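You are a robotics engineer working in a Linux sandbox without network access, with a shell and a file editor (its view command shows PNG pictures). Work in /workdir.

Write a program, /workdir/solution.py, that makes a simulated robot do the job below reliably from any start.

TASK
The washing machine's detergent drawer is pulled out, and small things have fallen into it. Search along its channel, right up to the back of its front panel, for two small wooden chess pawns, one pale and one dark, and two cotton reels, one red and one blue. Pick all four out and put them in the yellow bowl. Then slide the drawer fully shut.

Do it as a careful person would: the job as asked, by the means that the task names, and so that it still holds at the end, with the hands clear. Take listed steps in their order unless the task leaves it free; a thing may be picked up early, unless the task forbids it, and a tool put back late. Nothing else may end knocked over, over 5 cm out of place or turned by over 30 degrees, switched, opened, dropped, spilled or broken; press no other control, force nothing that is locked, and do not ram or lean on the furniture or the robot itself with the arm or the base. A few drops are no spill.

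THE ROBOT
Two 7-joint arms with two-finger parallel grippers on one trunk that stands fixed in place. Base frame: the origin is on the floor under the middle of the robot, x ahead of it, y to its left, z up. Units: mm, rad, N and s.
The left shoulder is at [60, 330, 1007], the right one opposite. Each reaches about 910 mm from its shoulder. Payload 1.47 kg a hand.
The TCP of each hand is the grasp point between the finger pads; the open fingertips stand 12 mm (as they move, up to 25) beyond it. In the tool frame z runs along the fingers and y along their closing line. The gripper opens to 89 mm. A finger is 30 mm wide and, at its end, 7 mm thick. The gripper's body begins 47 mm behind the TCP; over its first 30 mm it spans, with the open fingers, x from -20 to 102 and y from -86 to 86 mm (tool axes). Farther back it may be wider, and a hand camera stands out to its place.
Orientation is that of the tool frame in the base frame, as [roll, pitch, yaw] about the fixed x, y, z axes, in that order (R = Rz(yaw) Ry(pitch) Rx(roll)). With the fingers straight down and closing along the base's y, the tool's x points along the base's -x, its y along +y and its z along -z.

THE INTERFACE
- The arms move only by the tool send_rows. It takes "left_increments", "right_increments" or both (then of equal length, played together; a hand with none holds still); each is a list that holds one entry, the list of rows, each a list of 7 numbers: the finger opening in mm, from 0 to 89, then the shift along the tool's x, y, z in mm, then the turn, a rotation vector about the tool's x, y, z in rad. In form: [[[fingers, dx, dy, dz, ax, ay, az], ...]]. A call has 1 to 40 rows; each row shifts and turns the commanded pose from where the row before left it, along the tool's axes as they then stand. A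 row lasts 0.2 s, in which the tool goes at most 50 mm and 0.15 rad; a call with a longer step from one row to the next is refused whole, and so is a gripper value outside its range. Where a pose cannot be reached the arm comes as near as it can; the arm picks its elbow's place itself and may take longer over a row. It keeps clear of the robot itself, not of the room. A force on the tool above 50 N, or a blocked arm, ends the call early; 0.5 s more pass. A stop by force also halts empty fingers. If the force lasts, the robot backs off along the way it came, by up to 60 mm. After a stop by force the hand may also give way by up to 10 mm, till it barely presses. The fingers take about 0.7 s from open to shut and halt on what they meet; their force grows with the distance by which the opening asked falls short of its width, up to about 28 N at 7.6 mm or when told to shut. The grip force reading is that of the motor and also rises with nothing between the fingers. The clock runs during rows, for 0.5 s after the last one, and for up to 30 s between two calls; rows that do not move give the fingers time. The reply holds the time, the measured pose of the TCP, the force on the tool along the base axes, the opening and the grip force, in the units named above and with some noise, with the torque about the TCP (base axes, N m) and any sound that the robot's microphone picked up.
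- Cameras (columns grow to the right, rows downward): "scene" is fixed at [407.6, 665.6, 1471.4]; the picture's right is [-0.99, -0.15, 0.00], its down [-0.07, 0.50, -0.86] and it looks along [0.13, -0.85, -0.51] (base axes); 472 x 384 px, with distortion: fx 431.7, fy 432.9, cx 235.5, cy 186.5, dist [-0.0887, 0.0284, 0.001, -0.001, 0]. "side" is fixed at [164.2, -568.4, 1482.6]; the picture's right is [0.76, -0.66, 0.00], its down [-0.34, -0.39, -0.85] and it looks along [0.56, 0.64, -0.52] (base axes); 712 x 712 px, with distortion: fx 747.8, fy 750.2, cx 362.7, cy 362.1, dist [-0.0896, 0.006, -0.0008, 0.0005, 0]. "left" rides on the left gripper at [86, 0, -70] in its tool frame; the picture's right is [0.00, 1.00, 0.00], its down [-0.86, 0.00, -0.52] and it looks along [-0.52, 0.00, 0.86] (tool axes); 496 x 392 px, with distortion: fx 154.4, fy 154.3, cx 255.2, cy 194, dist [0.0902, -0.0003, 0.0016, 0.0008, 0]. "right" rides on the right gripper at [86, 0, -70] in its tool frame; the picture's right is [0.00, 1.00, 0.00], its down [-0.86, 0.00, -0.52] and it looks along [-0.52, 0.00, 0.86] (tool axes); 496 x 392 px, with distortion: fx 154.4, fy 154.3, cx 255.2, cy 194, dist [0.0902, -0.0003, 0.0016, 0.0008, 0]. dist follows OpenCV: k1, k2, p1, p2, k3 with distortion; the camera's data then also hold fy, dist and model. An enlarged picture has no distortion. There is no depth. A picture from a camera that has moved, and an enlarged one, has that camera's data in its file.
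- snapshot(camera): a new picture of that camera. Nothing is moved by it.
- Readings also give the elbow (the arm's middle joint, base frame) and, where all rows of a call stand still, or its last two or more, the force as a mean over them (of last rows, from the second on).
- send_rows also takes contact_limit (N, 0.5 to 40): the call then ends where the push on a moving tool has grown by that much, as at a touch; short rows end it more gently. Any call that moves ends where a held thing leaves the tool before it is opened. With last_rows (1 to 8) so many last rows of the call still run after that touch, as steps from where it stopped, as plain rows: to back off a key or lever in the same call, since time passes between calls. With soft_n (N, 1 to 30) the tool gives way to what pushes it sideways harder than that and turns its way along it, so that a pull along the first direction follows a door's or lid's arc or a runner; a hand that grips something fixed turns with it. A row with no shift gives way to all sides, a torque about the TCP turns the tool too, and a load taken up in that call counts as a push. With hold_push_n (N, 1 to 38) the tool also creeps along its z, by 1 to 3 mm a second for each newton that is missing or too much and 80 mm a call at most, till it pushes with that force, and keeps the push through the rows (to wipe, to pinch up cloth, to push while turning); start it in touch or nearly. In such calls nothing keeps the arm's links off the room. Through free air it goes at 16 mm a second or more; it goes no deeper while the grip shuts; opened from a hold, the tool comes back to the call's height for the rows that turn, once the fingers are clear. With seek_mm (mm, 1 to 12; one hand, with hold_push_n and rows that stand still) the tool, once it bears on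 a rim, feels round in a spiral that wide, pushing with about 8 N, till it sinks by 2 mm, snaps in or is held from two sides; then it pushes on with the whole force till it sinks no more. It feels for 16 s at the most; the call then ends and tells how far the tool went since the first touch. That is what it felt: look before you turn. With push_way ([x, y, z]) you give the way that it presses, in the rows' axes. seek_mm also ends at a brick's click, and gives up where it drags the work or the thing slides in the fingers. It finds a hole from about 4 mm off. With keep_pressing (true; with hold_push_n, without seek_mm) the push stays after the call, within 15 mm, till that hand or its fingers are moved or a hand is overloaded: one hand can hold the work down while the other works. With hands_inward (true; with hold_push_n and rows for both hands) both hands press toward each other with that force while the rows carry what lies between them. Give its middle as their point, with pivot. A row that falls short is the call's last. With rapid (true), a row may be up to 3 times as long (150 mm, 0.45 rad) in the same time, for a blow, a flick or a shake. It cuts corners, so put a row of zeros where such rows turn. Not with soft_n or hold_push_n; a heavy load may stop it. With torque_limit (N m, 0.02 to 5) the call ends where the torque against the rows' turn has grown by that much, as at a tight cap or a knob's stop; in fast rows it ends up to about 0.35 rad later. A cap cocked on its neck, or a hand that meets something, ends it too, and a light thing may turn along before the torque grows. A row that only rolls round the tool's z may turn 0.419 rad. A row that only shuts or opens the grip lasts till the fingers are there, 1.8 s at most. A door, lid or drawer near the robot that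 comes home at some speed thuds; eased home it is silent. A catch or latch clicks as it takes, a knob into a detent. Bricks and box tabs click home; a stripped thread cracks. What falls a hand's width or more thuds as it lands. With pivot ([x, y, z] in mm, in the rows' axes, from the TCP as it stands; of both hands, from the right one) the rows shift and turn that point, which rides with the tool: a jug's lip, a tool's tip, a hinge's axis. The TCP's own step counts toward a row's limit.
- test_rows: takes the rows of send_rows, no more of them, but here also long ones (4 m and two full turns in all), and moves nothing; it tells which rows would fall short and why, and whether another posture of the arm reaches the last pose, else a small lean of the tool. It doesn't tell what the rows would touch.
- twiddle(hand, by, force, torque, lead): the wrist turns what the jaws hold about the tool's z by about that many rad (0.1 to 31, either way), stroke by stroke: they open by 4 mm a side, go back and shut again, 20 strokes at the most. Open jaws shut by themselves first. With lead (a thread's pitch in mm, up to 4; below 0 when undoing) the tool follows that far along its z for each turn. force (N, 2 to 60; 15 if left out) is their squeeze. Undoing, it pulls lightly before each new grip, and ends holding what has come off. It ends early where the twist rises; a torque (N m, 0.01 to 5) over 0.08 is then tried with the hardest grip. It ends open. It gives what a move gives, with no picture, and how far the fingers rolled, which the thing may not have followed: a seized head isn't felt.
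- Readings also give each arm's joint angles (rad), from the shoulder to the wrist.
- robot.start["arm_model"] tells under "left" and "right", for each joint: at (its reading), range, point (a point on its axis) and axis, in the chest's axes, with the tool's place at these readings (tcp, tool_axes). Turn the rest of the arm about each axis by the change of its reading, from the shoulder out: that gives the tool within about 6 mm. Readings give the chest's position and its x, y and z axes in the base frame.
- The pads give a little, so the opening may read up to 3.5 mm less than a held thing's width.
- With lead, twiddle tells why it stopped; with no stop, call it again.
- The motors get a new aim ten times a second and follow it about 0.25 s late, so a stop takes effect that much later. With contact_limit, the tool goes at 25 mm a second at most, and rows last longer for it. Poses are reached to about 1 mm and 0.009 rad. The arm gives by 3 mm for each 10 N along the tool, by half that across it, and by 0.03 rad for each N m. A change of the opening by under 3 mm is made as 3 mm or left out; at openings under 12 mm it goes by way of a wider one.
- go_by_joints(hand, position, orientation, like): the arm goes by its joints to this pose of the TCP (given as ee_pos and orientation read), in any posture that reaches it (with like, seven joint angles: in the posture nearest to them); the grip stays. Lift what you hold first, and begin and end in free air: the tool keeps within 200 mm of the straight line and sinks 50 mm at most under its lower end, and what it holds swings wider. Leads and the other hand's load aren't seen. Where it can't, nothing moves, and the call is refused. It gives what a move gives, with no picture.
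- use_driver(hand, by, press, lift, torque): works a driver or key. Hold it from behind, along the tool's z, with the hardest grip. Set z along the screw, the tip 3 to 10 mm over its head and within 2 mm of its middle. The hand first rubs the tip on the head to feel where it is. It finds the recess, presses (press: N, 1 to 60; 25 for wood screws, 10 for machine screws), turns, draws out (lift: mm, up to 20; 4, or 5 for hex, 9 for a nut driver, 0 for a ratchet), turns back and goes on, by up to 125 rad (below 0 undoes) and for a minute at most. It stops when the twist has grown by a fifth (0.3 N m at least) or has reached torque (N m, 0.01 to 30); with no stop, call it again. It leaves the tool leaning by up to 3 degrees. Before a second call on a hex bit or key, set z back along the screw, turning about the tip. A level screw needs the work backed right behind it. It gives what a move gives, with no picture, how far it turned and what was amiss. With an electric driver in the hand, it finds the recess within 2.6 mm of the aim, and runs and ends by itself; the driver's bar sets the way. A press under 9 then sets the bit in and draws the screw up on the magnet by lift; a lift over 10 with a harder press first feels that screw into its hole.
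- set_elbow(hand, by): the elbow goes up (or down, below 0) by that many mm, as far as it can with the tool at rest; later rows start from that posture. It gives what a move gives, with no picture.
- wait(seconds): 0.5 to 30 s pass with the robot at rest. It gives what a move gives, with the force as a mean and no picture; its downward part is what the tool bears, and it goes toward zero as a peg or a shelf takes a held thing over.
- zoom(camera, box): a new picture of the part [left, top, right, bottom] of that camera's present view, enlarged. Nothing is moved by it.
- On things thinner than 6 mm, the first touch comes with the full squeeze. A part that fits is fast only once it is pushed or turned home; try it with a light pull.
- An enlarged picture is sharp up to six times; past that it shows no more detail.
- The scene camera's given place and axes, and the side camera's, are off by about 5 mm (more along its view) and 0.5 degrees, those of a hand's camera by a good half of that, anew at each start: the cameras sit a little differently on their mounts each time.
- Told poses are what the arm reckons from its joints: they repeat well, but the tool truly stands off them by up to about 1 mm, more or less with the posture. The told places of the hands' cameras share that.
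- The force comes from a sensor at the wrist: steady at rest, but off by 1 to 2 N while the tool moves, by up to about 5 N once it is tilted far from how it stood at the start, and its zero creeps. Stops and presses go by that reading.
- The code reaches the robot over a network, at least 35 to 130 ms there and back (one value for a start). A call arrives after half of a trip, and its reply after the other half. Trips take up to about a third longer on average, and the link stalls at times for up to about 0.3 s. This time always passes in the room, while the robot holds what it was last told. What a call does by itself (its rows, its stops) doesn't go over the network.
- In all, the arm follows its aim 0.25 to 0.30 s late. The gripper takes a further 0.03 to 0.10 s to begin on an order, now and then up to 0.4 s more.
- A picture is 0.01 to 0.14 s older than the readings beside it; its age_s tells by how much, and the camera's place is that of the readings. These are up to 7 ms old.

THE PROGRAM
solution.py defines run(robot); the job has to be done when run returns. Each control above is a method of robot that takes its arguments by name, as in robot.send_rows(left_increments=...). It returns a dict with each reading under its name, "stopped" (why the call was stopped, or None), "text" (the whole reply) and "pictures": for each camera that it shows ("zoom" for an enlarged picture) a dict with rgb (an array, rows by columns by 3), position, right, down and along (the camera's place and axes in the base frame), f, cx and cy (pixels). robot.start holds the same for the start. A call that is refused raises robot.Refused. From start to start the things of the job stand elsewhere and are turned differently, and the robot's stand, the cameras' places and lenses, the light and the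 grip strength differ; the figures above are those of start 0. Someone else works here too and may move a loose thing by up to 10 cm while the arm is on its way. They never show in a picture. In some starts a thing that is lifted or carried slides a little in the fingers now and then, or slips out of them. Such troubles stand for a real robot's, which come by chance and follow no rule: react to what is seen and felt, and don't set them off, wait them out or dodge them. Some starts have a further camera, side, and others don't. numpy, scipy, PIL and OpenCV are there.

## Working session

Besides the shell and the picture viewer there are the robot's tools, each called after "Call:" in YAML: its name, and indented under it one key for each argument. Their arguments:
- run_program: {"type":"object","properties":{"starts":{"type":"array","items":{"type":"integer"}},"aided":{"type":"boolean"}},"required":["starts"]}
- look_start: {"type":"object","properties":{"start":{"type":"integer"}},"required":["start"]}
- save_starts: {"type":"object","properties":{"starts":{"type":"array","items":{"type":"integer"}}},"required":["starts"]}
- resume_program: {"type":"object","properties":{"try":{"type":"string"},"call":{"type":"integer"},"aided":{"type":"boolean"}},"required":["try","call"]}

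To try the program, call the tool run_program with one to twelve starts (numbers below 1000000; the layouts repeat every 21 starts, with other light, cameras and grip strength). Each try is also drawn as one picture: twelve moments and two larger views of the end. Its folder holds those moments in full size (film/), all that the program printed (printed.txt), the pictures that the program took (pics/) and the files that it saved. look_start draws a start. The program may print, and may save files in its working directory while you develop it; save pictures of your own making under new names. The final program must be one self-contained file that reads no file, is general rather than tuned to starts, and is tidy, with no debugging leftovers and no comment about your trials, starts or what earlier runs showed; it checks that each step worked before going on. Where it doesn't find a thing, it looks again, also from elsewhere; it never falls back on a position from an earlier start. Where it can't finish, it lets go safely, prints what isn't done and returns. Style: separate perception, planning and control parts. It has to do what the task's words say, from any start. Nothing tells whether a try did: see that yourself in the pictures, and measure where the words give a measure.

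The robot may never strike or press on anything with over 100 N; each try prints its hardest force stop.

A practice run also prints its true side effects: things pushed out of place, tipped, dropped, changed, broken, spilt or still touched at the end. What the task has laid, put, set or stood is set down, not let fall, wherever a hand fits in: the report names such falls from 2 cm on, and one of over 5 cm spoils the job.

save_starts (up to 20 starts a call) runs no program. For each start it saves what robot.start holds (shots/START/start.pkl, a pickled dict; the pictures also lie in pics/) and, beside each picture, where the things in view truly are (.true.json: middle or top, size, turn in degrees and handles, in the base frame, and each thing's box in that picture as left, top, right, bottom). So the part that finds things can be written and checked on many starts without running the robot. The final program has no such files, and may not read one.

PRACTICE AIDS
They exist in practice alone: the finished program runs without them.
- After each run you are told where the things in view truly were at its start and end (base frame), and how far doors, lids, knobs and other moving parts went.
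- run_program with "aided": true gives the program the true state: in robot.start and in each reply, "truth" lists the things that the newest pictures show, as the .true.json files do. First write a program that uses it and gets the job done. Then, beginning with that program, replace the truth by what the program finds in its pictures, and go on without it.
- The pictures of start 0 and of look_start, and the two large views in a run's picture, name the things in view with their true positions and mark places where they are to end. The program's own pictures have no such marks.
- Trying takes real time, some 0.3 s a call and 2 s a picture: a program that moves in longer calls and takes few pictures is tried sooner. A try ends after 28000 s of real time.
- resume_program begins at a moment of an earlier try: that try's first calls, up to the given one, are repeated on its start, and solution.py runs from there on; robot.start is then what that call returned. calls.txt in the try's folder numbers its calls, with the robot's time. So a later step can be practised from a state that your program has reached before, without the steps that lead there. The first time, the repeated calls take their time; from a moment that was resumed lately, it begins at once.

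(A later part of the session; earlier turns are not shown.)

```bash
cd /workdir && cat src/d_plan.py src/e_control.py
```

```text
# =============================================================================
# Planning
# =============================================================================

class Relief:
    """The height of everything near one place. The hand always comes straight down."""

    CELL, SIZE = 0.5, 960

    def __init__(self, around, drawer, bowl, items):
        self.around, self.grown = around, {}
        self.to_cells = turn(drawer.heading)[:, :2] / self.CELL
        steps = (np.arange(self.SIZE) - self.SIZE // 2) * self.CELL
        u, v, _ = drawer.to_own(around)
        self.heights = furniture_height(*np.meshgrid(u + steps, v + steps, indexing="ij"),
                                        drawer, bowl).astype(np.float32)
        for item in items:
            if np.linalg.norm((item.middle - around)[:2]) < 190:
                points = item.surface(0.35)
                np.maximum.at(self.heights.reshape(-1), self.cells(points), points[:, 2])

    def strides(self, offsets):
        return np.rint(offsets @ self.to_cells).astype(int) @ (self.SIZE, 1)

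    def cells(self, points):
        return self.strides(points - self.around) + (self.SIZE + 1) * (self.SIZE // 2)

    def lowest(self, points, places, clearance):
        """For each place, the least z to which the points may be lowered there."""
        if clearance not in self.grown:
            size = 2 * round(clearance / self.CELL) + 1
            disc = cv2.getStructuringElement(cv2.MORPH_ELLIPSE, (size, size))
            self.grown[clearance] = cv2.dilate(self.heights, disc) + min(clearance, 2.0)
        under = self.grown[clearance].take(self.cells(places)[:, None] + self.strides(points), mode="clip")
        return (under - points[:, 2].astype(np.float32)).max(axis=1)

    def lowest_hand(self, axes, gap, places, clearance):
        return np.maximum(self.lowest(finger_points(gap) @ axes.T, places, clearance),
                          self.lowest(body_points(gap) @ axes.T, places, clearance + 2))


def furniture_height(u, v, drawer, bowl):
    """The height of the drawer, the worktop and the bowl at (u, v)."""
    z = np.full(np.shape(u), CHANNEL_FLOOR)
    z[(u >= 0) & (np.abs(v) <= CHANNEL_HALF + WALL_THICK)
      & ((u <= WALL_THICK) | (np.abs(v) >= CHANNEL_HALF))] = WALL_TOP
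    z[(u >= -PANEL_THICK) & (u <= 0) & (v >= PANEL_SIDES[0]) & (v <= PANEL_SIDES[1])] = PANEL_TOP
    z[u >= drawer.edge] = WORKTOP
    centre = drawer.to_own(bowl)
    radius = np.hypot(u - centre[0], v - centre[1])
    return np.where(radius <= BOWL_INSIDE[-1, 0], WORKTOP + np.interp(radius, *BOWL_INSIDE.T), z)


@dataclass(frozen=True)
class Grasp:
    pose: Pose
    opening: float
    width: float
    clearance: float
    bite: float     # how far the gripped spot lies inside the pads' edges
    merit: float

    @property
    def firm(self):
        return self.bite >= 6.0 and self.clearance >= 2.0 and self.width > 15


def grip_sites(item, headings):
    """Where an item can be pinched: (spot, width, useful depth, tool headings, worth)."""
    def along(height):
        return item.foot + item.axis * height

    reel = item.profile is REEL
    if item.upright:
        if reel:
            return [(along(45), 30.0, 20.0, headings, 0.0)]
        return [(along(24.3), 18.0, 13.0, headings, 0.0), (along(32), 14.0, 6.0, headings, -1.0)]
    lie = bearing(item.axis)

    def near(offset, spread):
        turned = [lie + offset + k * np.pi + d for k in range(-2, 3) for d in (-spread, 0, spread)]
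        return [h for h in turned if headings[0] <= h <= headings[-1]]

    if reel:
        return [(along(24), 28.0, 12.0, near(0, 0.12), 0.0),
                (along(12), 29.0, 12.0, near(0, 0.12), -1.0),
                (along(36), 29.0, 12.0, near(0, 0.12), -1.0),
                (along(24), 48.0, 12.0, near(np.pi / 2, 0.1), -1.0)]
    return [(along(4), 26.0, 11.0, near(0, 0.2), 0.0), (along(24.3), 18.0, 8.0, near(0, 0.2), -0.5),
            (along(20), 40.0, 8.0, near(np.pi / 2, 0.1), -3.0)]


def plan_grasps(item, relief, headings, pitches, best_heading, best_pitch):
    """Grasps that fit, the best first: deep, centred and with room round the fingers."""
    grasps = []
    offsets = np.arange(-18, 18.1, 1.5)
    for clearance in (4.0, 3.0, 2.0, 1.5):
        for spot, width, depth, site_headings, worth in grip_sites(item, headings):
            opening, tip = width + 2 * clearance + 1.5, fingertip(width)
            for heading in site_headings:
                for pitch in pitches:
                    axes = Pose(spot, heading, pitch).axes
                    wanted = spot - axes[:, 2] * (tip - depth) + offsets[:, None] * axes[:, 0]
                    floor = relief.lowest_hand(axes, opening, wanted, clearance) + tip - fingertip(opening)
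                    places = np.column_stack([wanted[:, :2], np.maximum(wanted[:, 2], floor)])
                    x, _, z = ((spot - places) @ axes).T
                    bite = np.minimum(PAD_HALF - np.abs(x), tip - z)
                    merit = (np.minimum(bite, 9) + 0.15 * (tip - z) - 0.08 * np.abs(x) + worth
                             - 6 / clearance - 1.5 * abs(heading - best_heading)
                             - 2.5 * abs(pitch - best_pitch))
                    k = np.argmax(merit)
                    if bite[k] >= 2.5:
                        grasps.append(Grasp(Pose(places[k], heading, pitch), opening, width,
                                            clearance, bite[k], merit[k]))
        if clearance <= 3 and any(g.bite >= 8 for g in grasps):
            break
    return sorted(grasps, key=lambda g: -g.merit)


def plan_drags(item, others, drawer, relief, headings):
    """Ways to draw an item out into the open with the shut fingertips on its top.

    The relief must not hold the item itself. Each way is (touching pose, shift), the best first.
    """
    spots = grid(item.middle, 18, 18, 2, drawer.heading)
    u, v, _ = drawer.to_own(spots).T
    way = np.linalg.norm(spots - item.middle, axis=1)
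    reach = np.ptp(drawer.to_own(item.surface(4.0)), axis=0) / 2
    cramped = (np.maximum(reach[0] + 21 - u, 0) + 0.6 * np.maximum(u - (drawer.edge - 36), 0)
               + np.maximum(np.abs(v) - (CHANNEL_HALF - reach[1] - 21), 0))
    for other in others:
        cramped += np.maximum(38 - np.linalg.norm(spots - other.middle, axis=1), 0)
    shift = spots[np.argmin(cramped + 0.3 * way + 100 * (way < 6))] - item.middle

    points = item.surface(1.0)
    top = points[points[:, 2] > points[:, 2].max() - 0.4]
    flat = item.upright and item.profile is REEL
    wanted = top.mean(axis=0) - (8 * shift / np.linalg.norm(shift) if flat else 0)
    spots = grid(top.mean(axis=0), 10, 10, 2, drawer.heading) if flat else wanted[None]
    spots = spots[np.linalg.norm(spots - top.mean(axis=0), axis=1) < 11]
    drags = []
    for heading in headings:
        for pitch in (0.0, 0.3, 0.45, 0.6, 0.75):
            axes = Pose(wanted, heading, pitch).axes
            for x in ([PAD_HALF] if pitch else [-9, -5, 0, 5, 9]):
                places = spots - axes @ (x, 0, fingertip(0))
                for clearance in (4.0, 2.0):
                    floor = np.max([relief.lowest_hand(axes, 0, places + share * shift, clearance)
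                                    for share in (0, 0.5, 1)], axis=0)
                    cost = (np.linalg.norm(spots - wanted, axis=1) + (2 if flat else 10) * pitch
                            + 0.15 * abs(x) + 3 * abs(heading - drawer.heading) - 2 * clearance)
                    cost[floor > places[:, 2] - 1] = np.inf
                    if np.isfinite(cost.min()):
                        drags.append((cost.min(), Pose(places[cost.argmin()], heading, pitch)))
    return [(pose, shift) for _, pose in sorted(drags, key=lambda d: d[0])]


def plan_setting_down(held, release_gap, orientation, spots, preference, relief):
    """The tool pose that rests the held item (given in the tool frame) on the best spot."""
    axes = orientation.axes
    item = held.moved(axes, np.zeros(3))
    points, places = item.surface(3.0), spots - item.middle
    rest = relief.lowest(points, places, 0.0)
    hand = relief.lowest_hand(axes, release_gap, places, 3.0)
    z = np.maximum(rest, hand)
    crowding = sum(np.minimum(relief.lowest(points, places, room) - 2 - rest, 25) for room in (3.0, 7.0))
    k = np.argmin(z + 2 * (z - rest) + 0.2 * crowding + preference)
    return replace(orientation, position=np.append(places[k, :2], z[k])), z[k] - rest[k]


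def grid(centre, half_u, half_v, step, heading):
    u, v = np.meshgrid(np.arange(-half_u, half_u + 0.1, step), np.arange(-half_v, half_v + 0.1, step))
    return centre + np.column_stack([u.ravel(), v.ravel(), 0 * u.ravel()]) @ turn(heading).T


def lowest_point(orientation, gap, held=None):
    """How far the hand, or what it holds, reaches below the TCP."""
    points = [finger_points(gap), body_points(gap)] + ([held.surface(4.0)] if held else [])
    return -(np.vstack(points) @ orientation.axes[2]).min()


# =============================================================================
# Control
# =============================================================================

class Arm:
    """One arm, moved along straight lines that start and end gently."""

    ROW_TIME, MOST_ROWS, TURN_SPEED = 0.2, 38, 0.6

    def __init__(self, robot, hand):
        self.robot, self.hand = robot, hand
        self.side = 1.0 if hand == "left" else -1.0
        self.shoulder = (np.array(robot.start["chest position"])
                         + robot.start["arm_model"][hand]["point"][0])
        self.heading = 0.0
        self.take(robot.start)
        self.asked_gap = min(self.gap, 89.0)

    def take(self, reply):
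        self.position = np.array(reply[f"{self.hand}_ee_pos"], float)
        self.axes = Rotation.from_euler("xyz", reply[f"{self.hand}_orientation"]).as_matrix()
        self.gap = reply[f"{self.hand}_finger_gap"]
        self.force = np.array(reply[f"{self.hand}_contact_force"], float)
        change = bearing(self.axes[:, 1]) - np.pi / 2 - self.heading
        self.heading += (change + np.pi) % (2 * np.pi) - np.pi
        return reply.get("stopped")

    @property
    def pose(self):
        pitch = np.arctan2(self.axes[:, 2] @ level(self.heading), -self.axes[2, 2])
        return Pose(self.position, self.heading, float(pitch))

    def rows_through(self, poses):
        rows, position, axes = [], self.position, self.axes
        for pose in poses:
            rows.append([float(self.asked_gap), *((pose.position - position) @ axes).tolist(),
                         *Rotation.from_matrix(axes.T @ pose.axes).as_rotvec().tolist()])
            position, axes = pose.position, pose.axes
        return rows

    def send(self, rows, **limits):
        return self.take(self.robot.send_rows(**{f"{self.hand}_increments": [rows]}, **limits))

    def still(self, count):
        return [[float(self.asked_gap), 0, 0, 0, 0, 0, 0]] * count

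    @staticmethod
    def between(start, end, shares):
        return [Pose(start.position + s * (end.position - start.position),
                     start.heading + s * (end.heading - start.heading),
                     start.pitch + s * (end.pitch - start.pitch)) for s in shares]

    def reaches(self, *poses):
        """Whether the arm can go through these poses from where it is."""
        stops = [self.pose, *poses]
        path = [p for a, b in zip(stops, stops[1:]) for p in self.between(a, b, (0.25, 0.5, 0.75, 1))]
        reply = self.robot.test_rows(**{f"{self.hand}_increments": [self.rows_through(path)]})
        return "fall short" not in reply["text"]

    def move(self, goal, speed=200.0, touch=None):
        """Go straight to the goal. Returns why the move was stopped, or None."""
        start = self.pose
        swing = np.hypot(goal.heading - start.heading, goal.pitch - start.pitch)
        seconds = max(np.linalg.norm(goal.position - start.position) / speed, swing / self.TURN_SPEED)
        count = int((1.0 if touch else 1.5) * seconds / self.ROW_TIME) + 1
        s = np.arange(1, count + 1) / count
        rows = self.rows_through(self.between(start, goal, s if touch else s * s * (3 - 2 * s)))
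        limits = {"contact_limit": touch} if touch else {}
        for first in range(0, count, self.MOST_ROWS):
            last = first + self.MOST_ROWS >= count
            stopped = self.send(rows[first:first + self.MOST_ROWS] + self.still(2 * last), **limits)
            if stopped:
                return stopped
        return None

    def go(self, goal, speed=200.0, within=3.0):
        """Move through free air and correct what is left over. Returns whether it got there."""
        for _ in range(3):
            if self.move(goal, speed):
                return False
            askew = Rotation.from_matrix(self.axes.T @ goal.axes).magnitude()
            if np.linalg.norm(goal.position - self.position) < within and askew < 0.012 * within + 0.004:
                return True
        return bool(np.linalg.norm(goal.position - self.position) < 2 * within + 1 and askew < 0.06)

    def grip(self, gap):
        self.asked_gap = gap
        self.send(self.still(4))

    def settle(self):
        self.take(self.robot.wait(seconds=0.5))
```

```bash
cd /workdir && cat src/t_job.py; cat summ2.py; cat geo.py
```

```text
import pickle, time
TRAVEL = WORKTOP + BOWL_HEIGHT + 20

class Job:
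    def __init__(s, robot):
        s.robot = robot; s.n = 0
        T = robot.start['truth']; s.T = T
        dr = [t for t in T if t['name'] == 'detergent drawer'][0]
        a = -np.array(dr['axis']); c = np.array(dr['centre']); c[2] = 0
        hd = bearing(a)
        s.drawer = Drawer(c + turn(hd) @ [-31, -2.3, 0], hd, 112.5)
        s.upd(robot.start)
        arms = [Arm(robot, h) for h in ('left', 'right')]
        arms.sort(key=lambda a: np.linalg.norm((s.bowl - a.shoulder)[:2]) + 0.3 * np.linalg.norm((s.drawer.origin - a.shoulder)[:2]))
        s.arm, s.idle = arms
        print('arm', s.arm.hand)
    def upd(s, r):
        T = r['truth']; s.T = T
        for t in T:
            if t['name'] == 'cereal bowl': s.bowl = np.array([*t['centre'][:2], WORKTOP])
        s.items = []
        for t in T:
            if t['name'] in ('chess pawn', 'cotton reel'):
                nm = 'pale pawn' if 'pawn' in t['name'] else 'red reel'
                ax = UP if t['tilt'] < 30 else level(np.radians(t['yaw']))
                s.items.append(Item(nm, np.array(t['centre']) - ax * PROFILES[nm][-1, 0] / 2, ax))
    def show(s):
        print('   ', [(t['name'][-4:], np.round(s.drawer.to_own(t['centre'])).tolist(), t['tilt']) for t in s.T if t['name'] in ('chess pawn', 'cotton reel', 'cereal bowl')])
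    def pic(s, tag, target, half):
        a = s.arm; base = s.robot.start['pictures'][a.hand]
        cam = a.position + a.axes @ [86, 0, -70]
        d = (target - cam) @ a.axes
        al = d @ [-.5175, 0, .8557]; x = d[1] / al; y = d @ [-.8557, 0, -.5175] / al
        k = 1 + 0.09 * (x * x + y * y); u = 255 + 154.4 * x * k; v = 194 + 154.4 * y * k
        w = 154.4 * half / al; h = w * 392 / 496
        u = np.clip(u, w, 495 - w); v = np.clip(v, h, 391 - h)
        r = s.robot.zoom(camera=a.hand, box=[int(u - w), int(v - h), int(u + w), int(v + h)])
        s.save(tag, r, 'zoom')
    def save(s, tag, r, key):
        a = s.arm; s.upd(r)
        pickle.dump({'pic': r['pictures'][key], 'truth': r['truth'], 'position': a.position, 'axes': a.axes, 'gap': a.gap, 'hand': a.hand, 'keys': list(r)}, open(f'{s.n:02d}_{tag}.pkl', 'wb')); s.n += 1
    def view_pose(s, cam, heading, pitch):
        sd = s.arm.side
        o = Pose(s.drawer.to_base([cam[0], cam[1] * sd, cam[2]]), s.drawer.heading + heading * sd, pitch)
        return o.shifted(-o.axes @ [86, 0, -70])
    def go(s, p, **k):
        ok = s.arm.go(p, **k)
        if not ok: print('  NOT THERE', np.round(p.position - s.arm.position, 1), round(p.heading - s.arm.heading, 2), s.arm.gap)
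        return ok
    def look_tray(s):
        for i, (cam, h, p) in enumerate((((20, -80, 1085), 0.5, 0), ((20, 80, 1085), -0.1, 0))):
            s.go(s.view_pose(cam, h, p)); s.pic('tray', s.drawer.to_base([60, 0, 790]), 115)
    def run(s):
        a, d = s.arm, s.drawer
        i = s.idle
        i.go(Pose(np.array([*(i.shoulder[:2] + [230, 50 * i.side]), 1280]), 0.6 * i.side, 0))
        for cam, h, p in (((-90, 0, 1060), 0, 0.45), ((0, 0, 1180), 0.1, -0.2), ((50, -130, 1085), 1.5, 0)):
            s.go(s.view_pose(cam, h, p)); s.pic('cal', d.to_base([70, 0, 810]), 220)
        s.go(s.view_pose((0, 90, 1085), -0.5, 0)); s.pic('cal', d.to_base([70, 0, 810]), 220)
        for n in range(10):
            s.look_tray(); s.show()
            todo = [it for it in s.items if d.holds(it.middle) and it.upright]
            if not todo: break
            t0 = time.time()
            plans = []
            for it in todo:
                rel = Relief(it.middle, d, s.bowl, s.items)
                g = plan_grasps(it, rel, d.heading + np.radians(np.arange(-90, 91, 7.5)), np.radians(np.arange(-10, 46, 5)), d.heading, 0.3)
                print('  ', it.name, np.round(d.to_own(it.middle)), *[f'h{np.degrees(q.pose.heading-d.heading):.0f} p{np.degrees(q.pose.pitch):.0f} c{q.clearance} w{q.width} b{q.bite:.1f} m{q.merit:.1f}' for q in g[:1]])
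                f = [q for q in g if q.firm]
                if f: plans.append((f[0].merit, it, f))
            print('  plan time', time.time() - t0)
            if not plans:
                it = todo[0]; others = [q for q in s.items if q is not it]
                ds = plan_drags(it, others, d, Relief(it.middle, d, s.bowl, others), d.heading + np.radians(np.arange(-90, 91, 15)))
                for p, shift in ds[:10]:
                    top = p.at_height(TRAVEL + lowest_point(p, 0))
                    if a.reaches(top, p): break
                print('  drag', np.round(d.to_own(p.position)), round(p.heading - d.heading, 2), p.pitch, np.round(shift @ turn(d.heading)))
                a.asked_gap = 0
                s.go(top); s.go(p.shifted(45 * UP), within=0.5); print(a.move(p.shifted(6 * UP), speed=20, touch=4))
                st = a.move(p.shifted(-5 * UP), speed=4, touch=2); print('  touch', bool(st), np.round(a.position - p.position, 1))
                q = p.at_height(a.position[2] - 0.8); a.move(q, speed=10); print(a.force); print(a.move(q.shifted(shift), speed=8, touch=10), a.force)
                s.go(a.pose.at_height(top.position[2])); continue
            _, it, gs = max(plans, key=lambda p: p[0])
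            for g in gs[:12]:
                top = g.pose.at_height(TRAVEL + lowest_point(g.pose, g.opening))
                if a.reaches(top, g.pose): break
                print('  unreachable')
            a.asked_gap = g.opening
            s.go(top); s.go(g.pose.shifted(50 * UP), within=0.5)
            st = a.move(g.pose, speed=20, touch=5)
            print('  down', st, np.round(a.position - g.pose.position, 1), a.gap, a.force)
            a.grip(0); print('  grip', a.gap, a.force)
            if not g.width - 5 < a.gap < g.width + 3:
                a.grip(g.opening); s.go(top); continue
            held = it.moved(a.axes.T, -a.axes.T @ a.position)
            carry = g.pose.at_height(TRAVEL + lowest_point(g.pose, g.width, held))
            st = a.move(carry, speed=120); print('  lift', st, a.gap)
            if st or a.gap < 5: a.grip(40); s.go(carry); continue
            az = bearing(s.bowl - a.shoulder)
            for pitch in np.arange(g.pose.pitch, 1.1, 0.08):
                o = Pose(s.bowl, az + 0.35 * a.side, pitch)
                far = o.shifted(level(az) * 45)
                hz = TRAVEL + lowest_point(o, g.width, held)
                if a.reaches(far.at_height(hz), far.at_height(hz - 70)): break
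            hover = o.at_height(hz).shifted(-o.axes @ held.middle * [1, 1, 0])
            st = a.move(hover, speed=150); print('  carry', round(pitch, 2), st, a.gap, np.round(a.position - hover.position, 1))
            s.pic('hover', s.bowl + 35 * UP, 130); s.show()
            if st or a.gap < 5: a.grip(40); s.go(hover); continue
            others = [q for q in s.items if q.middle[2] < 965]
            rel = Relief(s.bowl, d, s.bowl, others)
            spots = grid(s.bowl, 42, 42, 3, az)
            r = np.linalg.norm((spots - s.bowl)[:, :2], axis=1)
            pose, fall = plan_setting_down(held, g.width + 8, o, spots, 0.3 * np.abs(r - 25) - 0.1 * (spots - s.bowl) @ level(az), rel)
            s.go(pose.at_height(hz), within=1.5)
            st = a.move(pose.shifted(-3 * UP), speed=20, touch=3)
            print('  set', round(fall, 1), st and st[:40], np.round(a.position - pose.position, 1), a.gap, a.force)
            a.grip(g.width + 8)
            s.go(a.pose.at_height(hz))
            for side in (1, -1):
                s.go(hover.at_height(1130).shifted(-level(az) * 50 + side * 50 * level(az + np.pi / 2))); s.pic('bowl', s.bowl + 35 * UP, 110)
            s.show()
            s.go(s.view_pose((20, -80, 1085), 0.5, 0))
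        a.grip(0)
        o = Pose(d.to_base([-60, 0, TRAVEL + 30]), d.heading, 0.5)
        print('shut reach', a.reaches(o, o.at_height(820), replace(o, position=d.to_base([95, 0, 820]))))
        s.go(o); s.go(o.at_height(820))
        print(a.move(replace(o, position=d.to_base([80, 0, 820])), speed=25, touch=38), a.force)
        print(a.move(replace(o, position=d.to_base([96, 0, 820])), speed=5, touch=20), a.force, d.to_own(a.position))
        s.go(replace(o, position=d.to_base([50, 0, 830]))); s.go(replace(o, position=d.to_base([20, 0, 1030])))
        s.pic('shut', d.to_base([110, 0, 810]), 160)

def run(robot):
    Job(robot).run()
import pickle,json,glob,numpy as np
def truth(s):
    T={}
    for f in glob.glob(f'shots/{s}/pics/*.true.json'):
        for t in json.load(open(f))['things']:
            T[(t['name'],tuple(t['centre']))]=t
    return list(T.values())
if __name__=='__main__':
  for s in range(40):
    d=pickle.load(open(f'shots/{s}/start.pkl','rb'))
    T=truth(s)
    dr=[t for t in T if t['name']=='detergent drawer'][0]
    c=np.array(dr['centre'][:2]); h=np.array(dr['handles'][0][:2]); a=-np.array(dr['axis'][:2]); a/=np.linalg.norm(a); b=np.array([-a[1],a[0]])
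    out=[]
    for t in sorted(T,key=lambda t:t['name']):
        if t['name'] in('chess pawn','cotton reel','cereal bowl'):
            p=np.array(t['centre'][:2])-c
            out.append(f"{t['name'][-4:]}({p@a:.0f},{p@b:.0f})")
    print(s,'side' in d['pictures'],c,f"{np.degrees(np.arctan2(a[1],a[0])):.0f}",dr['now'],' '.join(out), d['pictures']['left']['f'],d['pictures']['scene']['f'],d['pictures']['scene']['rgb'].shape[:2])
import numpy as np,pickle,cv2
from lib import *
def ray(pic,u,v):
    if pic.get('dist') is not None:
        K=np.array([[pic['f'],0,pic['cx']],[0,pic.get('fy',pic['f']),pic['cy']],[0,0,1]])
        x,y=cv2.undistortPoints(np.array([[[u,v]]],float),K,np.array(pic['dist']))[0,0]
    else: x,y=(u-pic['cx'])/pic['f'],(v-pic['cy'])/pic['f']
    d=pic['along']+x*pic['right']+y*pic['down']; return d/np.linalg.norm(d)
def tri(obs):
    A=np.zeros((3,3));b=np.zeros(3)
    for pic,u,v in obs:
        d=ray(pic,u,v);M=np.eye(3)-np.outer(d,d);A+=M;b+=M@pic['position']
    P=np.linalg.solve(A,b)
    return P,[round(float(np.linalg.norm(np.cross(P-pic['position'],ray(pic,u,v)))),1) for pic,u,v in obs]
def onz(pic,u,v,z):
    d=ray(pic,u,v); return pic['position']+d*(z-pic['position'][2])/d[2]
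def L(p): return pickle.load(open(p+'.pkl','rb'))['pic']
```

Call:
run_program:
  starts: [0,3]
  aided: true

```text
start 0: the program ran to its end; ended at 213 s after 149 calls; force stops 0; side effects: cotton reel was let fall 3 cm into its place; picture: runs/010_start0/film.png
truly, at the start (base frame, mm): chess pawn middle [443.0, -27.0, 780.0], turned -121.0 degrees; cereal bowl middle [791.0, 4.0, 940.0], turned -159.0 degrees; chess pawn middle [454.0, 22.0, 780.0], turned -178.0 degrees; cotton reel middle [498.0, -34.0, 784.0], turned -96.0 degrees; cotton reel middle [505.0, 26.0, 784.0], turned -96.0 degrees; detergent drawer middle [458.0, 3.0, 780.0], slid to 130.0 (shut 0.0, open 130.0)
truly, at the end (base frame, mm): chess pawn middle [806.0, 25.0, 940.0], turned -146.0 degrees; cereal bowl middle [791.0, 4.0, 940.0], turned -159.0 degrees; chess pawn middle [801.0, 12.0, 927.0], turned -91.0 degrees; cotton reel middle [769.0, 8.0, 941.0], turned -54.0 degrees; cotton reel middle [797.0, -13.0, 941.0], turned -143.0 degrees; detergent drawer middle [587.0, -11.0, 780.0], slid to -0.0 (shut 0.0, open 130.0); washing machine delay button middle [517.0, -195.0, 752.0], slid to -0.0 (shut 0.0, open 2.0); washing machine speed button middle [510.0, -260.0, 752.0], slid to -0.0 (shut 0.0, open 2.0); washing machine start button middle [503.0, -324.0, 752.0], slid to -0.0 (shut 0.0, open 2.0)
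truly, parts that move: detergent drawer slides from 0 (shut) to 130 (open) mm: 130 at the start, -0 to 130 on the way, -0 at the end; washing machine delay button slides from 0 (shut) to 2 (open) mm: -0 at the start, -0 to -0 on the way, -0 at the end; washing machine speed button slides from 0 (shut) to 2 (open) mm: -0 at the start, -0 to -0 on the way, -0 at the end; washing machine start button slides from 0 (shut) to 2 (open) mm: -0 at the start, -0 to -0 on the way, -0 at the end; washer door turns from 0 (shut) to 125 (open) degrees: 0 at the start, 0 to 0 on the way, 0 at the end; kitchen tap lever turns from 0 (shut) to 28 (open) degrees: -0 at the start, -0 to -0 on the way, -0 at the end; tap spout turns from 0 (shut) to 85 (open) degrees: 0 at the start, 0 to 0 on the way, 0 at the end; washing machine programme dial turns from 0 (shut) to 315 (open) degrees: 0 at the start, 0 to 0 on the way, 0 at the end
'reel', [363.0, 40.0, 1017.0], 32), ('reel', [75.0, 30.0, 784.0], 0)]
  set 0.0 None [-0.2  0.5 -4. ] 29.6 [-0.4 -0.4  0. ]
    [('pawn', [19.0, -29.0, 780.0], 0), ('bowl', [362.0, 40.0, 940.0], 0), ('pawn', [391.0, 41.0, 941.0], 39), ('reel', [349.0, 34.0, 941.0], 0), ('reel', [75.0, 30.0, 784.0], 0)]
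    [('pawn', [19.0, -29.0, 780.0], 0), ('bowl', [362.0, 40.0, 940.0], 0), ('pawn', [391.0, 41.0, 941.0], 39), ('reel', [349.0, 34.0, 941.0], 0), ('reel', [75.0, 30.0, 784.0], 0)]
   pale pawn [ 19. -29. 780.] h0 p0 c4.0 w18.0 b11.3 m8.2
   red reel [ 75.  30. 784.] h38 p15 c3.0 w30.0 b9.0 m8.4
  plan time 0.47229766845703125
  down None [-0.4  0.2 -0.3] 37.6 [-0.3  0.   0. ]
  grip 29.6 [-0.3  0.   0.1]
  lift None 29.6
  carry 0.82 None 29.6 [-0.1 -0.7 -0.6]
    [('pawn', [19.0, -29.0, 780.0], 0), ('bowl', [362.0, 40.0, 940.0], 0), ('pawn', [391.0, 41.0, 941.0], 39), ('reel', [349.0, 34.0, 941.0], 0), ('reel', [362.0, 40.0, 1016.0], 32)]
  set 0.0 stopped in row 14 (left hand): the force [-0.7 -0.   0.1] 29.6 [-0.9 -0.7  0.6]
    [('pawn', [19.0, -29.0, 780.0], 0), ('bowl', [362.0, 40.0, 940.0], 0), ('pawn', [372.0, 51.0, 927.0], 101), ('reel', [340.0, 42.0, 941.0], 0), ('reel', [370.0, 24.0, 941.0], 0)]
    [('pawn', [19.0, -29.0, 780.0], 0), ('bowl', [362.0, 40.0, 940.0], 0), ('pawn', [372.0, 51.0, 927.0], 101), ('reel', [340.0, 42.0, 941.0], 0), ('reel', [370.0, 24.0, 941.0], 0)]
   pale pawn [ 19. -29. 780.] h0 p0 c4.0 w18.0 b11.3 m8.2
  plan time 0.27446699142456055
  down None [-0.1 -0.4  0.6] 27.5 [0.  0.3 0.1]
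  grip 17.7 [-0.2  0.   0.2]
  lift None 17.7
  carry 0.8 None 17.7 [ 0.1 -0.1 -0.1]
    [('pawn', [362.0, 40.0, 1012.0], 46), ('bowl', [362.0, 40.0, 940.0], 0), ('pawn', [372.0, 51.0, 927.0], 101), ('reel', [340.0, 42.0, 941.0], 0), ('reel', [370.0, 24.0, 941.0], 0)]
  set 1.4 None [-0.7 -0.4 -3.1] 17.7 [-0.4 -0.3  0.3]
    [('pawn', [374.0, 63.0, 940.0], 20), ('bowl', [362.0, 40.0, 940.0], 0), ('pawn', [371.0, 49.0, 927.0], 101), ('reel', [340.0, 42.0, 941.0], 0), ('reel', [370.0, 24.0, 941.0], 0)]
    [('pawn', [374.0, 63.0, 940.0], 20), ('bowl', [362.0, 40.0, 940.0], 0), ('pawn', [371.0, 49.0, 927.0], 101), ('reel', [340.0, 42.0, 941.0], 0), ('reel', [370.0, 24.0, 941.0], 0)]
shut reach True
None [-2.8 -0.3  0.1]
stopped in row 17 (left hand): the force on the tool changed by as much as was asked; the commanded pose now lies on the row's line, as far along as the tool got [-1.6  0.3  0.7] [ 8.81262284e+01 -2.06795642e-01  8.21000000e+02]

start 3: the program ran to its end; ended at 266 s after 144 calls; force stops 0; side effects: none; picture: runs/010_start3/film.png
truly, at the start (base frame, mm): chess pawn middle [256.0, 81.0, 780.0], turned -92.0 degrees; cereal bowl middle [569.0, -51.0, 940.0], turned 136.0 degrees; chess pawn middle [246.0, 150.0, 780.0], turned -27.0 degrees; cotton reel middle [299.0, 74.0, 784.0], turned -92.0 degrees; cotton reel middle [312.0, 140.0, 784.0], turned 172.0 degrees; detergent drawer middle [256.0, 108.0, 780.0], slid to 130.0 (shut 0.0, open 130.0)
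truly, at the end (base frame, mm): chess pawn middle [587.0, -63.0, 937.0], turned -107.0 degrees; cereal bowl middle [569.0, -51.0, 940.0], turned 136.0 degrees; chess pawn middle [564.0, -27.0, 937.0], turned -32.0 degrees; cotton reel middle [558.0, -69.0, 941.0], turned -69.0 degrees; cotton reel middle [585.0, -34.0, 944.0], turned 99.0 degrees; detergent drawer middle [386.0, 103.0, 780.0], slid to -0.0 (shut 0.0, open 130.0); washing machine delay button middle [329.0, -85.0, 752.0], slid to -0.0 (shut 0.0, open 2.0); fabric softener bottle middle [508.0, -498.0, 1045.0], turned -102.0 degrees; laundry capsule middle [370.0, -512.0, 944.0], turned -92.0 degrees; laundry capsule middle [370.0, -512.0, 924.0], turned -92.0 degrees; laundry capsule tub middle [391.0, -538.0, 952.0], turned -92.0 degrees; laundry capsule middle [367.0, -562.0, 944.0], turned -92.0 degrees; cookery book middle [571.0, -511.0, 1035.0], turned -92.0 degrees; laundry capsule middle [415.0, -514.0, 924.0], turned -92.0 degrees; laundry capsule middle [413.0, -564.0, 924.0], turned -92.0 degrees
truly, parts that move: detergent drawer slides from 0 (shut) to 130 (open) mm: 130 at the start, -0 to 130 on the way, -0 at the end; washing machine delay button slides from 0 (shut) to 2 (open) mm: -0 at the start, -0 to -0 on the way, -0 at the end; washing machine speed button slides from 0 (shut) to 2 (open) mm: -0 at the start, -0 to -0 on the way, -0 at the end; washing machine start button slides from 0 (shut) to 2 (open) mm: -0 at the start, -0 to -0 on the way, -0 at the end; washer door turns from 0 (shut) to 125 (open) degrees: 0 at the start, 0 to 0 on the way, 0 at the end; washing machine programme dial turns from 0 (shut) to 315 (open) degrees: 0 at the start, 0 to 0 on the way, 0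 at the end
one [0.  0.2 3.1]
    [('pawn', [369.0, -153.0, 937.0], 0), ('bowl', [350.0, -144.0, 940.0], 0), ('pawn', [32.0, 29.0, 780.0], 0), ('reel', [340.0, -162.0, 941.0], 0), ('reel', [86.0, 37.0, 784.0], 0)]
   pale pawn [ 32.  29. 780.] h0 p10 c4.0 w18.0 b9.4 m8.5
   red reel [ 86.  37. 784.] h38 p25 c2.0 w30.0 b4.1 m0.1
  plan time 0.5696642398834229
  down None [ 0.6 -0.6 -0.2] 28.1 [-0.7 -0.5  0.4]
  grip 17.8 [-0.9 -0.4  0.3]
  lift None 17.8
  carry 0.17 None 17.8 [-0.8 -1.1  0.8]
    [('pawn', [369.0, -153.0, 937.0], 0), ('bowl', [350.0, -144.0, 940.0], 0), ('pawn', [349.0, -145.0, 1009.0], 0), ('reel', [340.0, -162.0, 941.0], 0), ('reel', [86.0, 37.0, 784.0], 0)]
  set 0.0 stopped in row 19 (left hand): the force [0.6 0.1 1.2] 17.8 [-0.4 -0.9  0.4]
    [('pawn', [369.0, -153.0, 937.0], 0), ('bowl', [350.0, -144.0, 940.0], 0), ('pawn', [350.0, -121.0, 939.0], 8), ('reel', [340.0, -162.0, 941.0], 0), ('reel', [86.0, 37.0, 784.0], 0)]
    [('pawn', [369.0, -153.0, 937.0], 0), ('bowl', [350.0, -144.0, 940.0], 0), ('pawn', [350.0, -121.0, 939.0], 8), ('reel', [340.0, -162.0, 941.0], 0), ('reel', [86.0, 37.0, 784.0], 0)]
   red reel [ 86.  37. 784.] h38 p25 c2.0 w30.0 b4.1 m0.1
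  plan time 0.3093297481536865
  drag [ 80.  43. 836.] 0.0 0.75 [-10. -10.   0.]
None
  touch True [-0.1 -0.4  0.8]
[ 0.1 -2.   3.3]
None [ 0.2 -0.7  3.9]
    [('pawn', [369.0, -153.0, 937.0], 0), ('bowl', [350.0, -144.0, 940.0], 0), ('pawn', [350.0, -121.0, 939.0], 8), ('reel', [340.0, -162.0, 941.0], 0), ('reel', [78.0, 28.0, 784.0], 0)]
   red reel [ 78.  28. 784.] h30 p20 c3.0 w30.0 b10.5 m8.7
  plan time 0.20149540901184082
  down None [-0.6 -0.6  0.3] 36.6 [-0.2 -1.2  0.5]
  grip 29.6 [-0.3 -1.   0.7]
  lift None 29.6
  carry 0.35 None 29.6 [ 0.1  0.2 -0.4]
    [('pawn', [369.0, -153.0, 937.0], 0), ('bowl', [350.0, -144.0, 940.0], 0), ('pawn', [350.0, -121.0, 939.0], 8), ('reel', [340.0, -162.0, 941.0], 0), ('reel', [349.0, -144.0, 1012.0], 0)]
  set 0.0 None [-0.5  0.1 -3. ] 29.6 [-0.2 -0.8  0.3]
    [('pawn', [369.0, -155.0, 937.0], 0), ('bowl', [350.0, -144.0, 940.0], 0), ('pawn', [344.0, -120.0, 937.0], 0), ('reel', [340.0, -162.0, 941.0], 0), ('reel', [365.0, -126.0, 944.0], 17)]
    [('pawn', [369.0, -155.0, 937.0], 0), ('bowl', [350.0, -144.0, 940.0], 0), ('pawn', [344.0, -120.0, 937.0], 0), ('reel', [340.0, -162.0, 941.0], 0), ('reel', [365.0, -126.0, 944.0], 17)]
shut reach True
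None [-3.5 -2.2  0.6]
None [-17.7   0.3   3.2] [8.89216812e+01 4.13508590e-01 8.20100000e+02]
```

View /workdir/runs/010_start0/film.png

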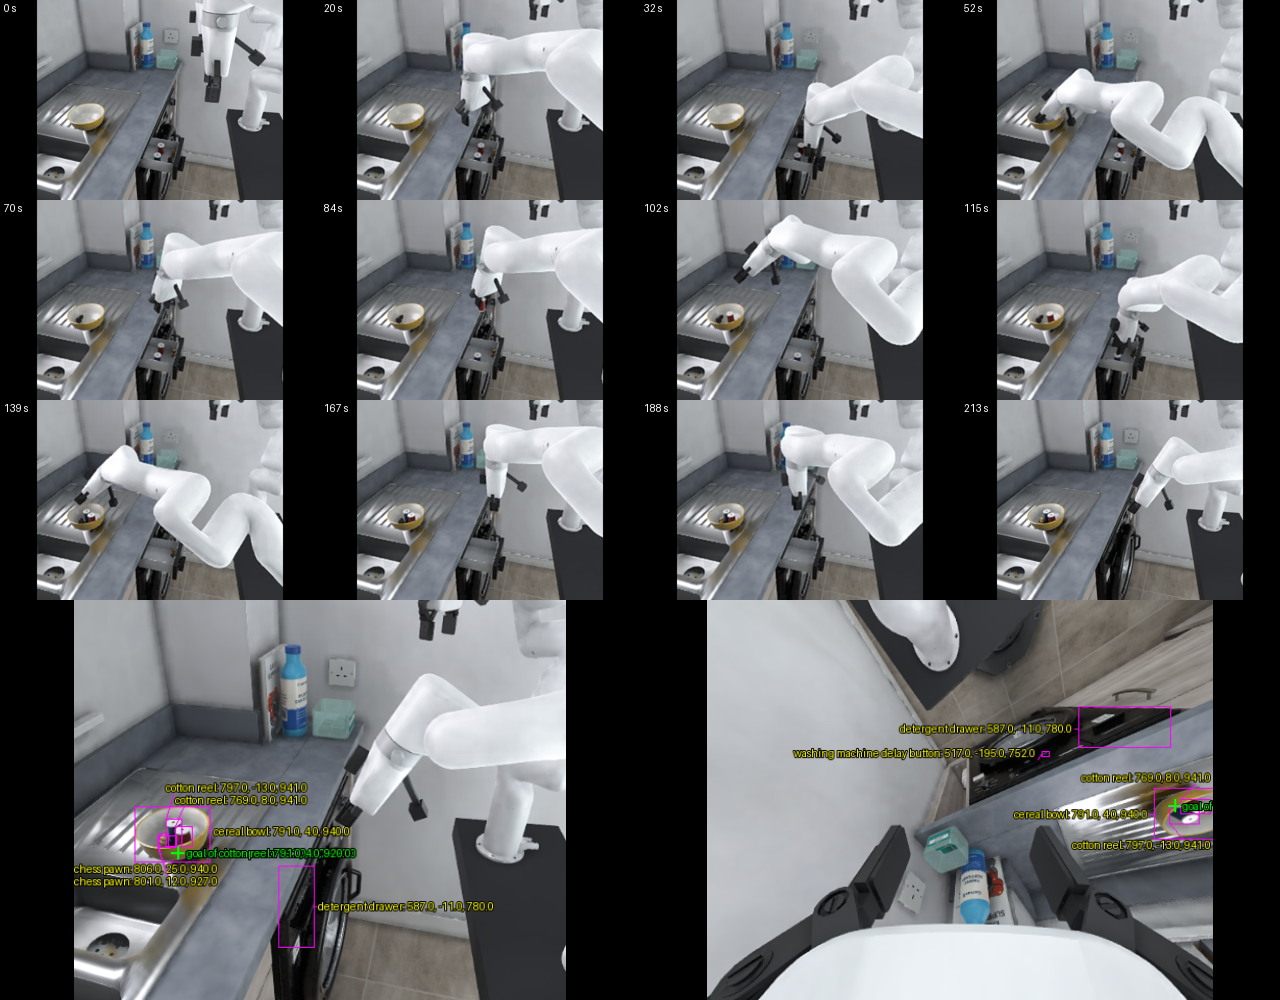

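```bash
cd /workdir && cat runs/010_start0/printed.txt | cut -c1-220 | head -40; ls runs/010_start0
```

```text
arm left
    [('pawn', [19.0, -29.0, 780.0], 0), ('bowl', [362.0, 40.0, 940.0], 0), ('pawn', [25.0, 21.0, 780.0], 0), ('reel', [75.0, -30.0, 784.0], 0), ('reel', [75.0, 30.0, 784.0], 0)]
   pale pawn [ 19. -29. 780.] h0 p0 c4.0 w18.0 b11.3 m8.2
   pale pawn [ 25.  21. 780.] h0 p5 c4.0 w18.0 b12.9 m8.8
   red reel [ 75. -30. 784.] h-38 p15 c3.0 w30.0 b10.5 m8.6
   red reel [ 75.  30. 784.] h38 p15 c3.0 w30.0 b9.0 m8.4
  plan time 1.0045206546783447
  down None [0.4 0.8 0.8] 27.5 [-0.3  0.   0.1]
  grip 17.7 [-0.5 -0.1  0.3]
  lift None 17.7
  carry 0.81 None 17.7 [ 0.  -0.8 -0.3]
    [('pawn', [19.0, -29.0, 780.0], 0), ('bowl', [362.0, 40.0, 940.0], 0), ('pawn', [362.0, 40.0, 1011.0], 41), ('reel', [75.0, -30.0, 784.0], 0), ('reel', [75.0, 30.0, 784.0], 0)]
  set 0.0 stopped in row 21 (left hand): the force [ 0.4 -0.4 -1.2] 17.7 [-0.2 -0.2  1.4]
    [('pawn', [19.0, -29.0, 780.0], 0), ('bowl', [362.0, 40.0, 940.0], 0), ('pawn', [391.0, 41.0, 941.0], 39), ('reel', [75.0, -30.0, 784.0], 0), ('reel', [75.0, 30.0, 784.0], 0)]
    [('pawn', [19.0, -29.0, 780.0], 0), ('bowl', [362.0, 40.0, 940.0], 0), ('pawn', [391.0, 41.0, 941.0], 39), ('reel', [75.0, -30.0, 784.0], 0), ('reel', [75.0, 30.0, 784.0], 0)]
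   pale pawn [ 19. -29. 780.] h0 p0 c4.0 w18.0 b11.3 m8.2
   red reel [ 75. -30. 784.] h-38 p15 c3.0 w30.0 b10.5 m8.6
   red reel [ 75.  30. 784.] h38 p15 c3.0 w30.0 b9.0 m8.4
  plan time 0.748427152633667
  down None [-0.3 -0.4 -0.5] 37.2 [ 0.  -0.2 -0.1]
  grip 29.6 [0.  0.1 0.3]
  lift None 29.6
  carry 0.82 None 29.6 [ 1.2 -0.4  0.1]
    [('pawn', [19.0, -29.0, 780.0], 0), ('bowl', [362.0, 40.0, 940.0], 0), ('pawn', [391.0, 41.0, 941.0], 39), ('reel', [363.0, 40.0, 1017.0], 32), ('reel', [75.0, 30.0, 784.0], 0)]
  set 0.0 None [-0.2  0.5 -4. ] 29.6 [-0.4 -0.4  0. ]
    [('pawn', [19.0, -29.0, 780.0], 0), ('bowl', [362.0, 40.0, 940.0], 0), ('pawn', [391.0, 41.0, 941.0], 39), ('reel', [349.0, 34.0, 941.0], 0), ('reel', [75.0, 30.0, 784.0], 0)]
    [('pawn', [19.0, -29.0, 780.0], 0), ('bowl', [362.0, 40.0, 940.0], 0), ('pawn', [391.0, 41.0, 941.0], 39), ('reel', [349.0, 34.0, 941.0], 0), ('reel', [75.0, 30.0, 784.0], 0)]
   pale pawn [ 19. -29. 780.] h0 p0 c4.0 w18.0 b11.3 m8.2
   red reel [ 75.  30. 784.] h38 p15 c3.0 w30.0 b9.0 m8.4
  plan time 0.47229766845703125
  down None [-0.4  0.2 -0.3] 37.6 [-0.3  0.   0. ]
  grip 29.6 [-0.3  0.   0.1]
  lift None 29.6
  carry 0.82 None 29.6 [-0.1 -0.7 -0.6]
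    [('pawn', [19.0, -29.0, 780.0], 0), ('bowl', [362.0, 40.0, 940.0], 0), ('pawn', [391.0, 41.0, 941.0], 39), ('reel', [349.0, 34.0, 941.0], 0), ('reel', [362.0, 40.0, 1016.0], 32)]
  set 0.0 stopped in row 14 (left hand): the force [-0.7 -0.   0.1] 29.6 [-0.9 -0.7  0.6]
    [('pawn', [19.0, -29.0, 780.0], 0), ('bowl', [362.0, 40.0, 940.0], 0), ('pawn', [372.0, 51.0, 927.0], 101), ('reel', [340.0, 42.0, 941.0], 0), ('reel', [370.0, 24.0, 941.0], 0)]
    [('pawn', [19.0, -29.0, 780.0], 0), ('bowl', [362.0, 40.0, 940.0], 0), ('pawn', [372.0, 51.0, 927.0], 101), ('reel', [340.0, 42.0, 941.0], 0), ('reel', [370.0, 24.0, 941.0], 0)]
   pale pawn [ 19. -29. 780.] h0 p0 c4.0 w18.0 b11.3 m8.2
  plan time 0.27446699142456055
00_cal.pkl
01_cal.pkl
02_cal.pkl
03_cal.pkl
04_tray.pkl
05_tray.pkl
06_hover.pkl
07_bowl.pkl
08_bowl.pkl
09_tray.pkl
10_tray.pkl
11_hover.pkl
12_bowl.pkl
13_bowl.pkl
14_tray.pkl
15_tray.pkl
16_hover.pkl
17_bowl.pkl
18_bowl.pkl
19_tray.pkl
20_tray.pkl
21_hover.pkl
22_bowl.pkl
23_bowl.pkl
24_tray.pkl
25_tray.pkl
26_shut.pkl
calls.txt
film
film.png
pics
printed.txt
solution.py
```

```bash
cd /workdir && cat > mont.py <<'E'
import sys,pickle,glob,numpy as np,cv2
def mont(ims,cols,out,w=496):
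    ims=[cv2.resize(i,(w,int(w*i.shape[0]/i.shape[1])),interpolation=cv2.INTER_AREA) for i in ims]
    h=max(i.shape[0] for i in ims)
    ims=[np.pad(i,((0,h-i.shape[0]),(0,0),(0,0))) for i in ims]
    while len(ims)%cols: ims.append(np.zeros_like(ims[0]))
    cv2.imwrite(out,np.vstack([np.hstack(ims[i:i+cols]) for i in range(0,len(ims),cols)])[...,::-1])
if __name__=='__main__':
    run=sys.argv[1]; ims=[]
    for n in sys.argv[2:]:
        f=glob.glob(f'runs/{run}/{int(n):02d}_*.pkl')[0]; p=pickle.load(open(f,'rb'))['pic']; print(f,p['rgb'].shape,round(p['f']))
        ims.append(np.ascontiguousarray(p['rgb']))
    mont(ims,3,'pics/m.png')
E
python mont.py 010_start0 0 1 2 3 4 5 21 22 23
```

```text
runs/010_start0/00_cal.pkl (388, 496, 3) 322
runs/010_start0/01_cal.pkl (388, 496, 3) 425
runs/010_start0/02_cal.pkl (388, 496, 3) 346
runs/010_start0/03_cal.pkl (388, 496, 3) 336
runs/010_start0/04_tray.pkl (388, 496, 3) 636
runs/010_start0/05_tray.pkl (388, 496, 3) 618
runs/010_start0/21_hover.pkl (388, 496, 3) 268
runs/010_start0/22_bowl.pkl (388, 496, 3) 445
runs/010_start0/23_bowl.pkl (388, 496, 3) 509
```

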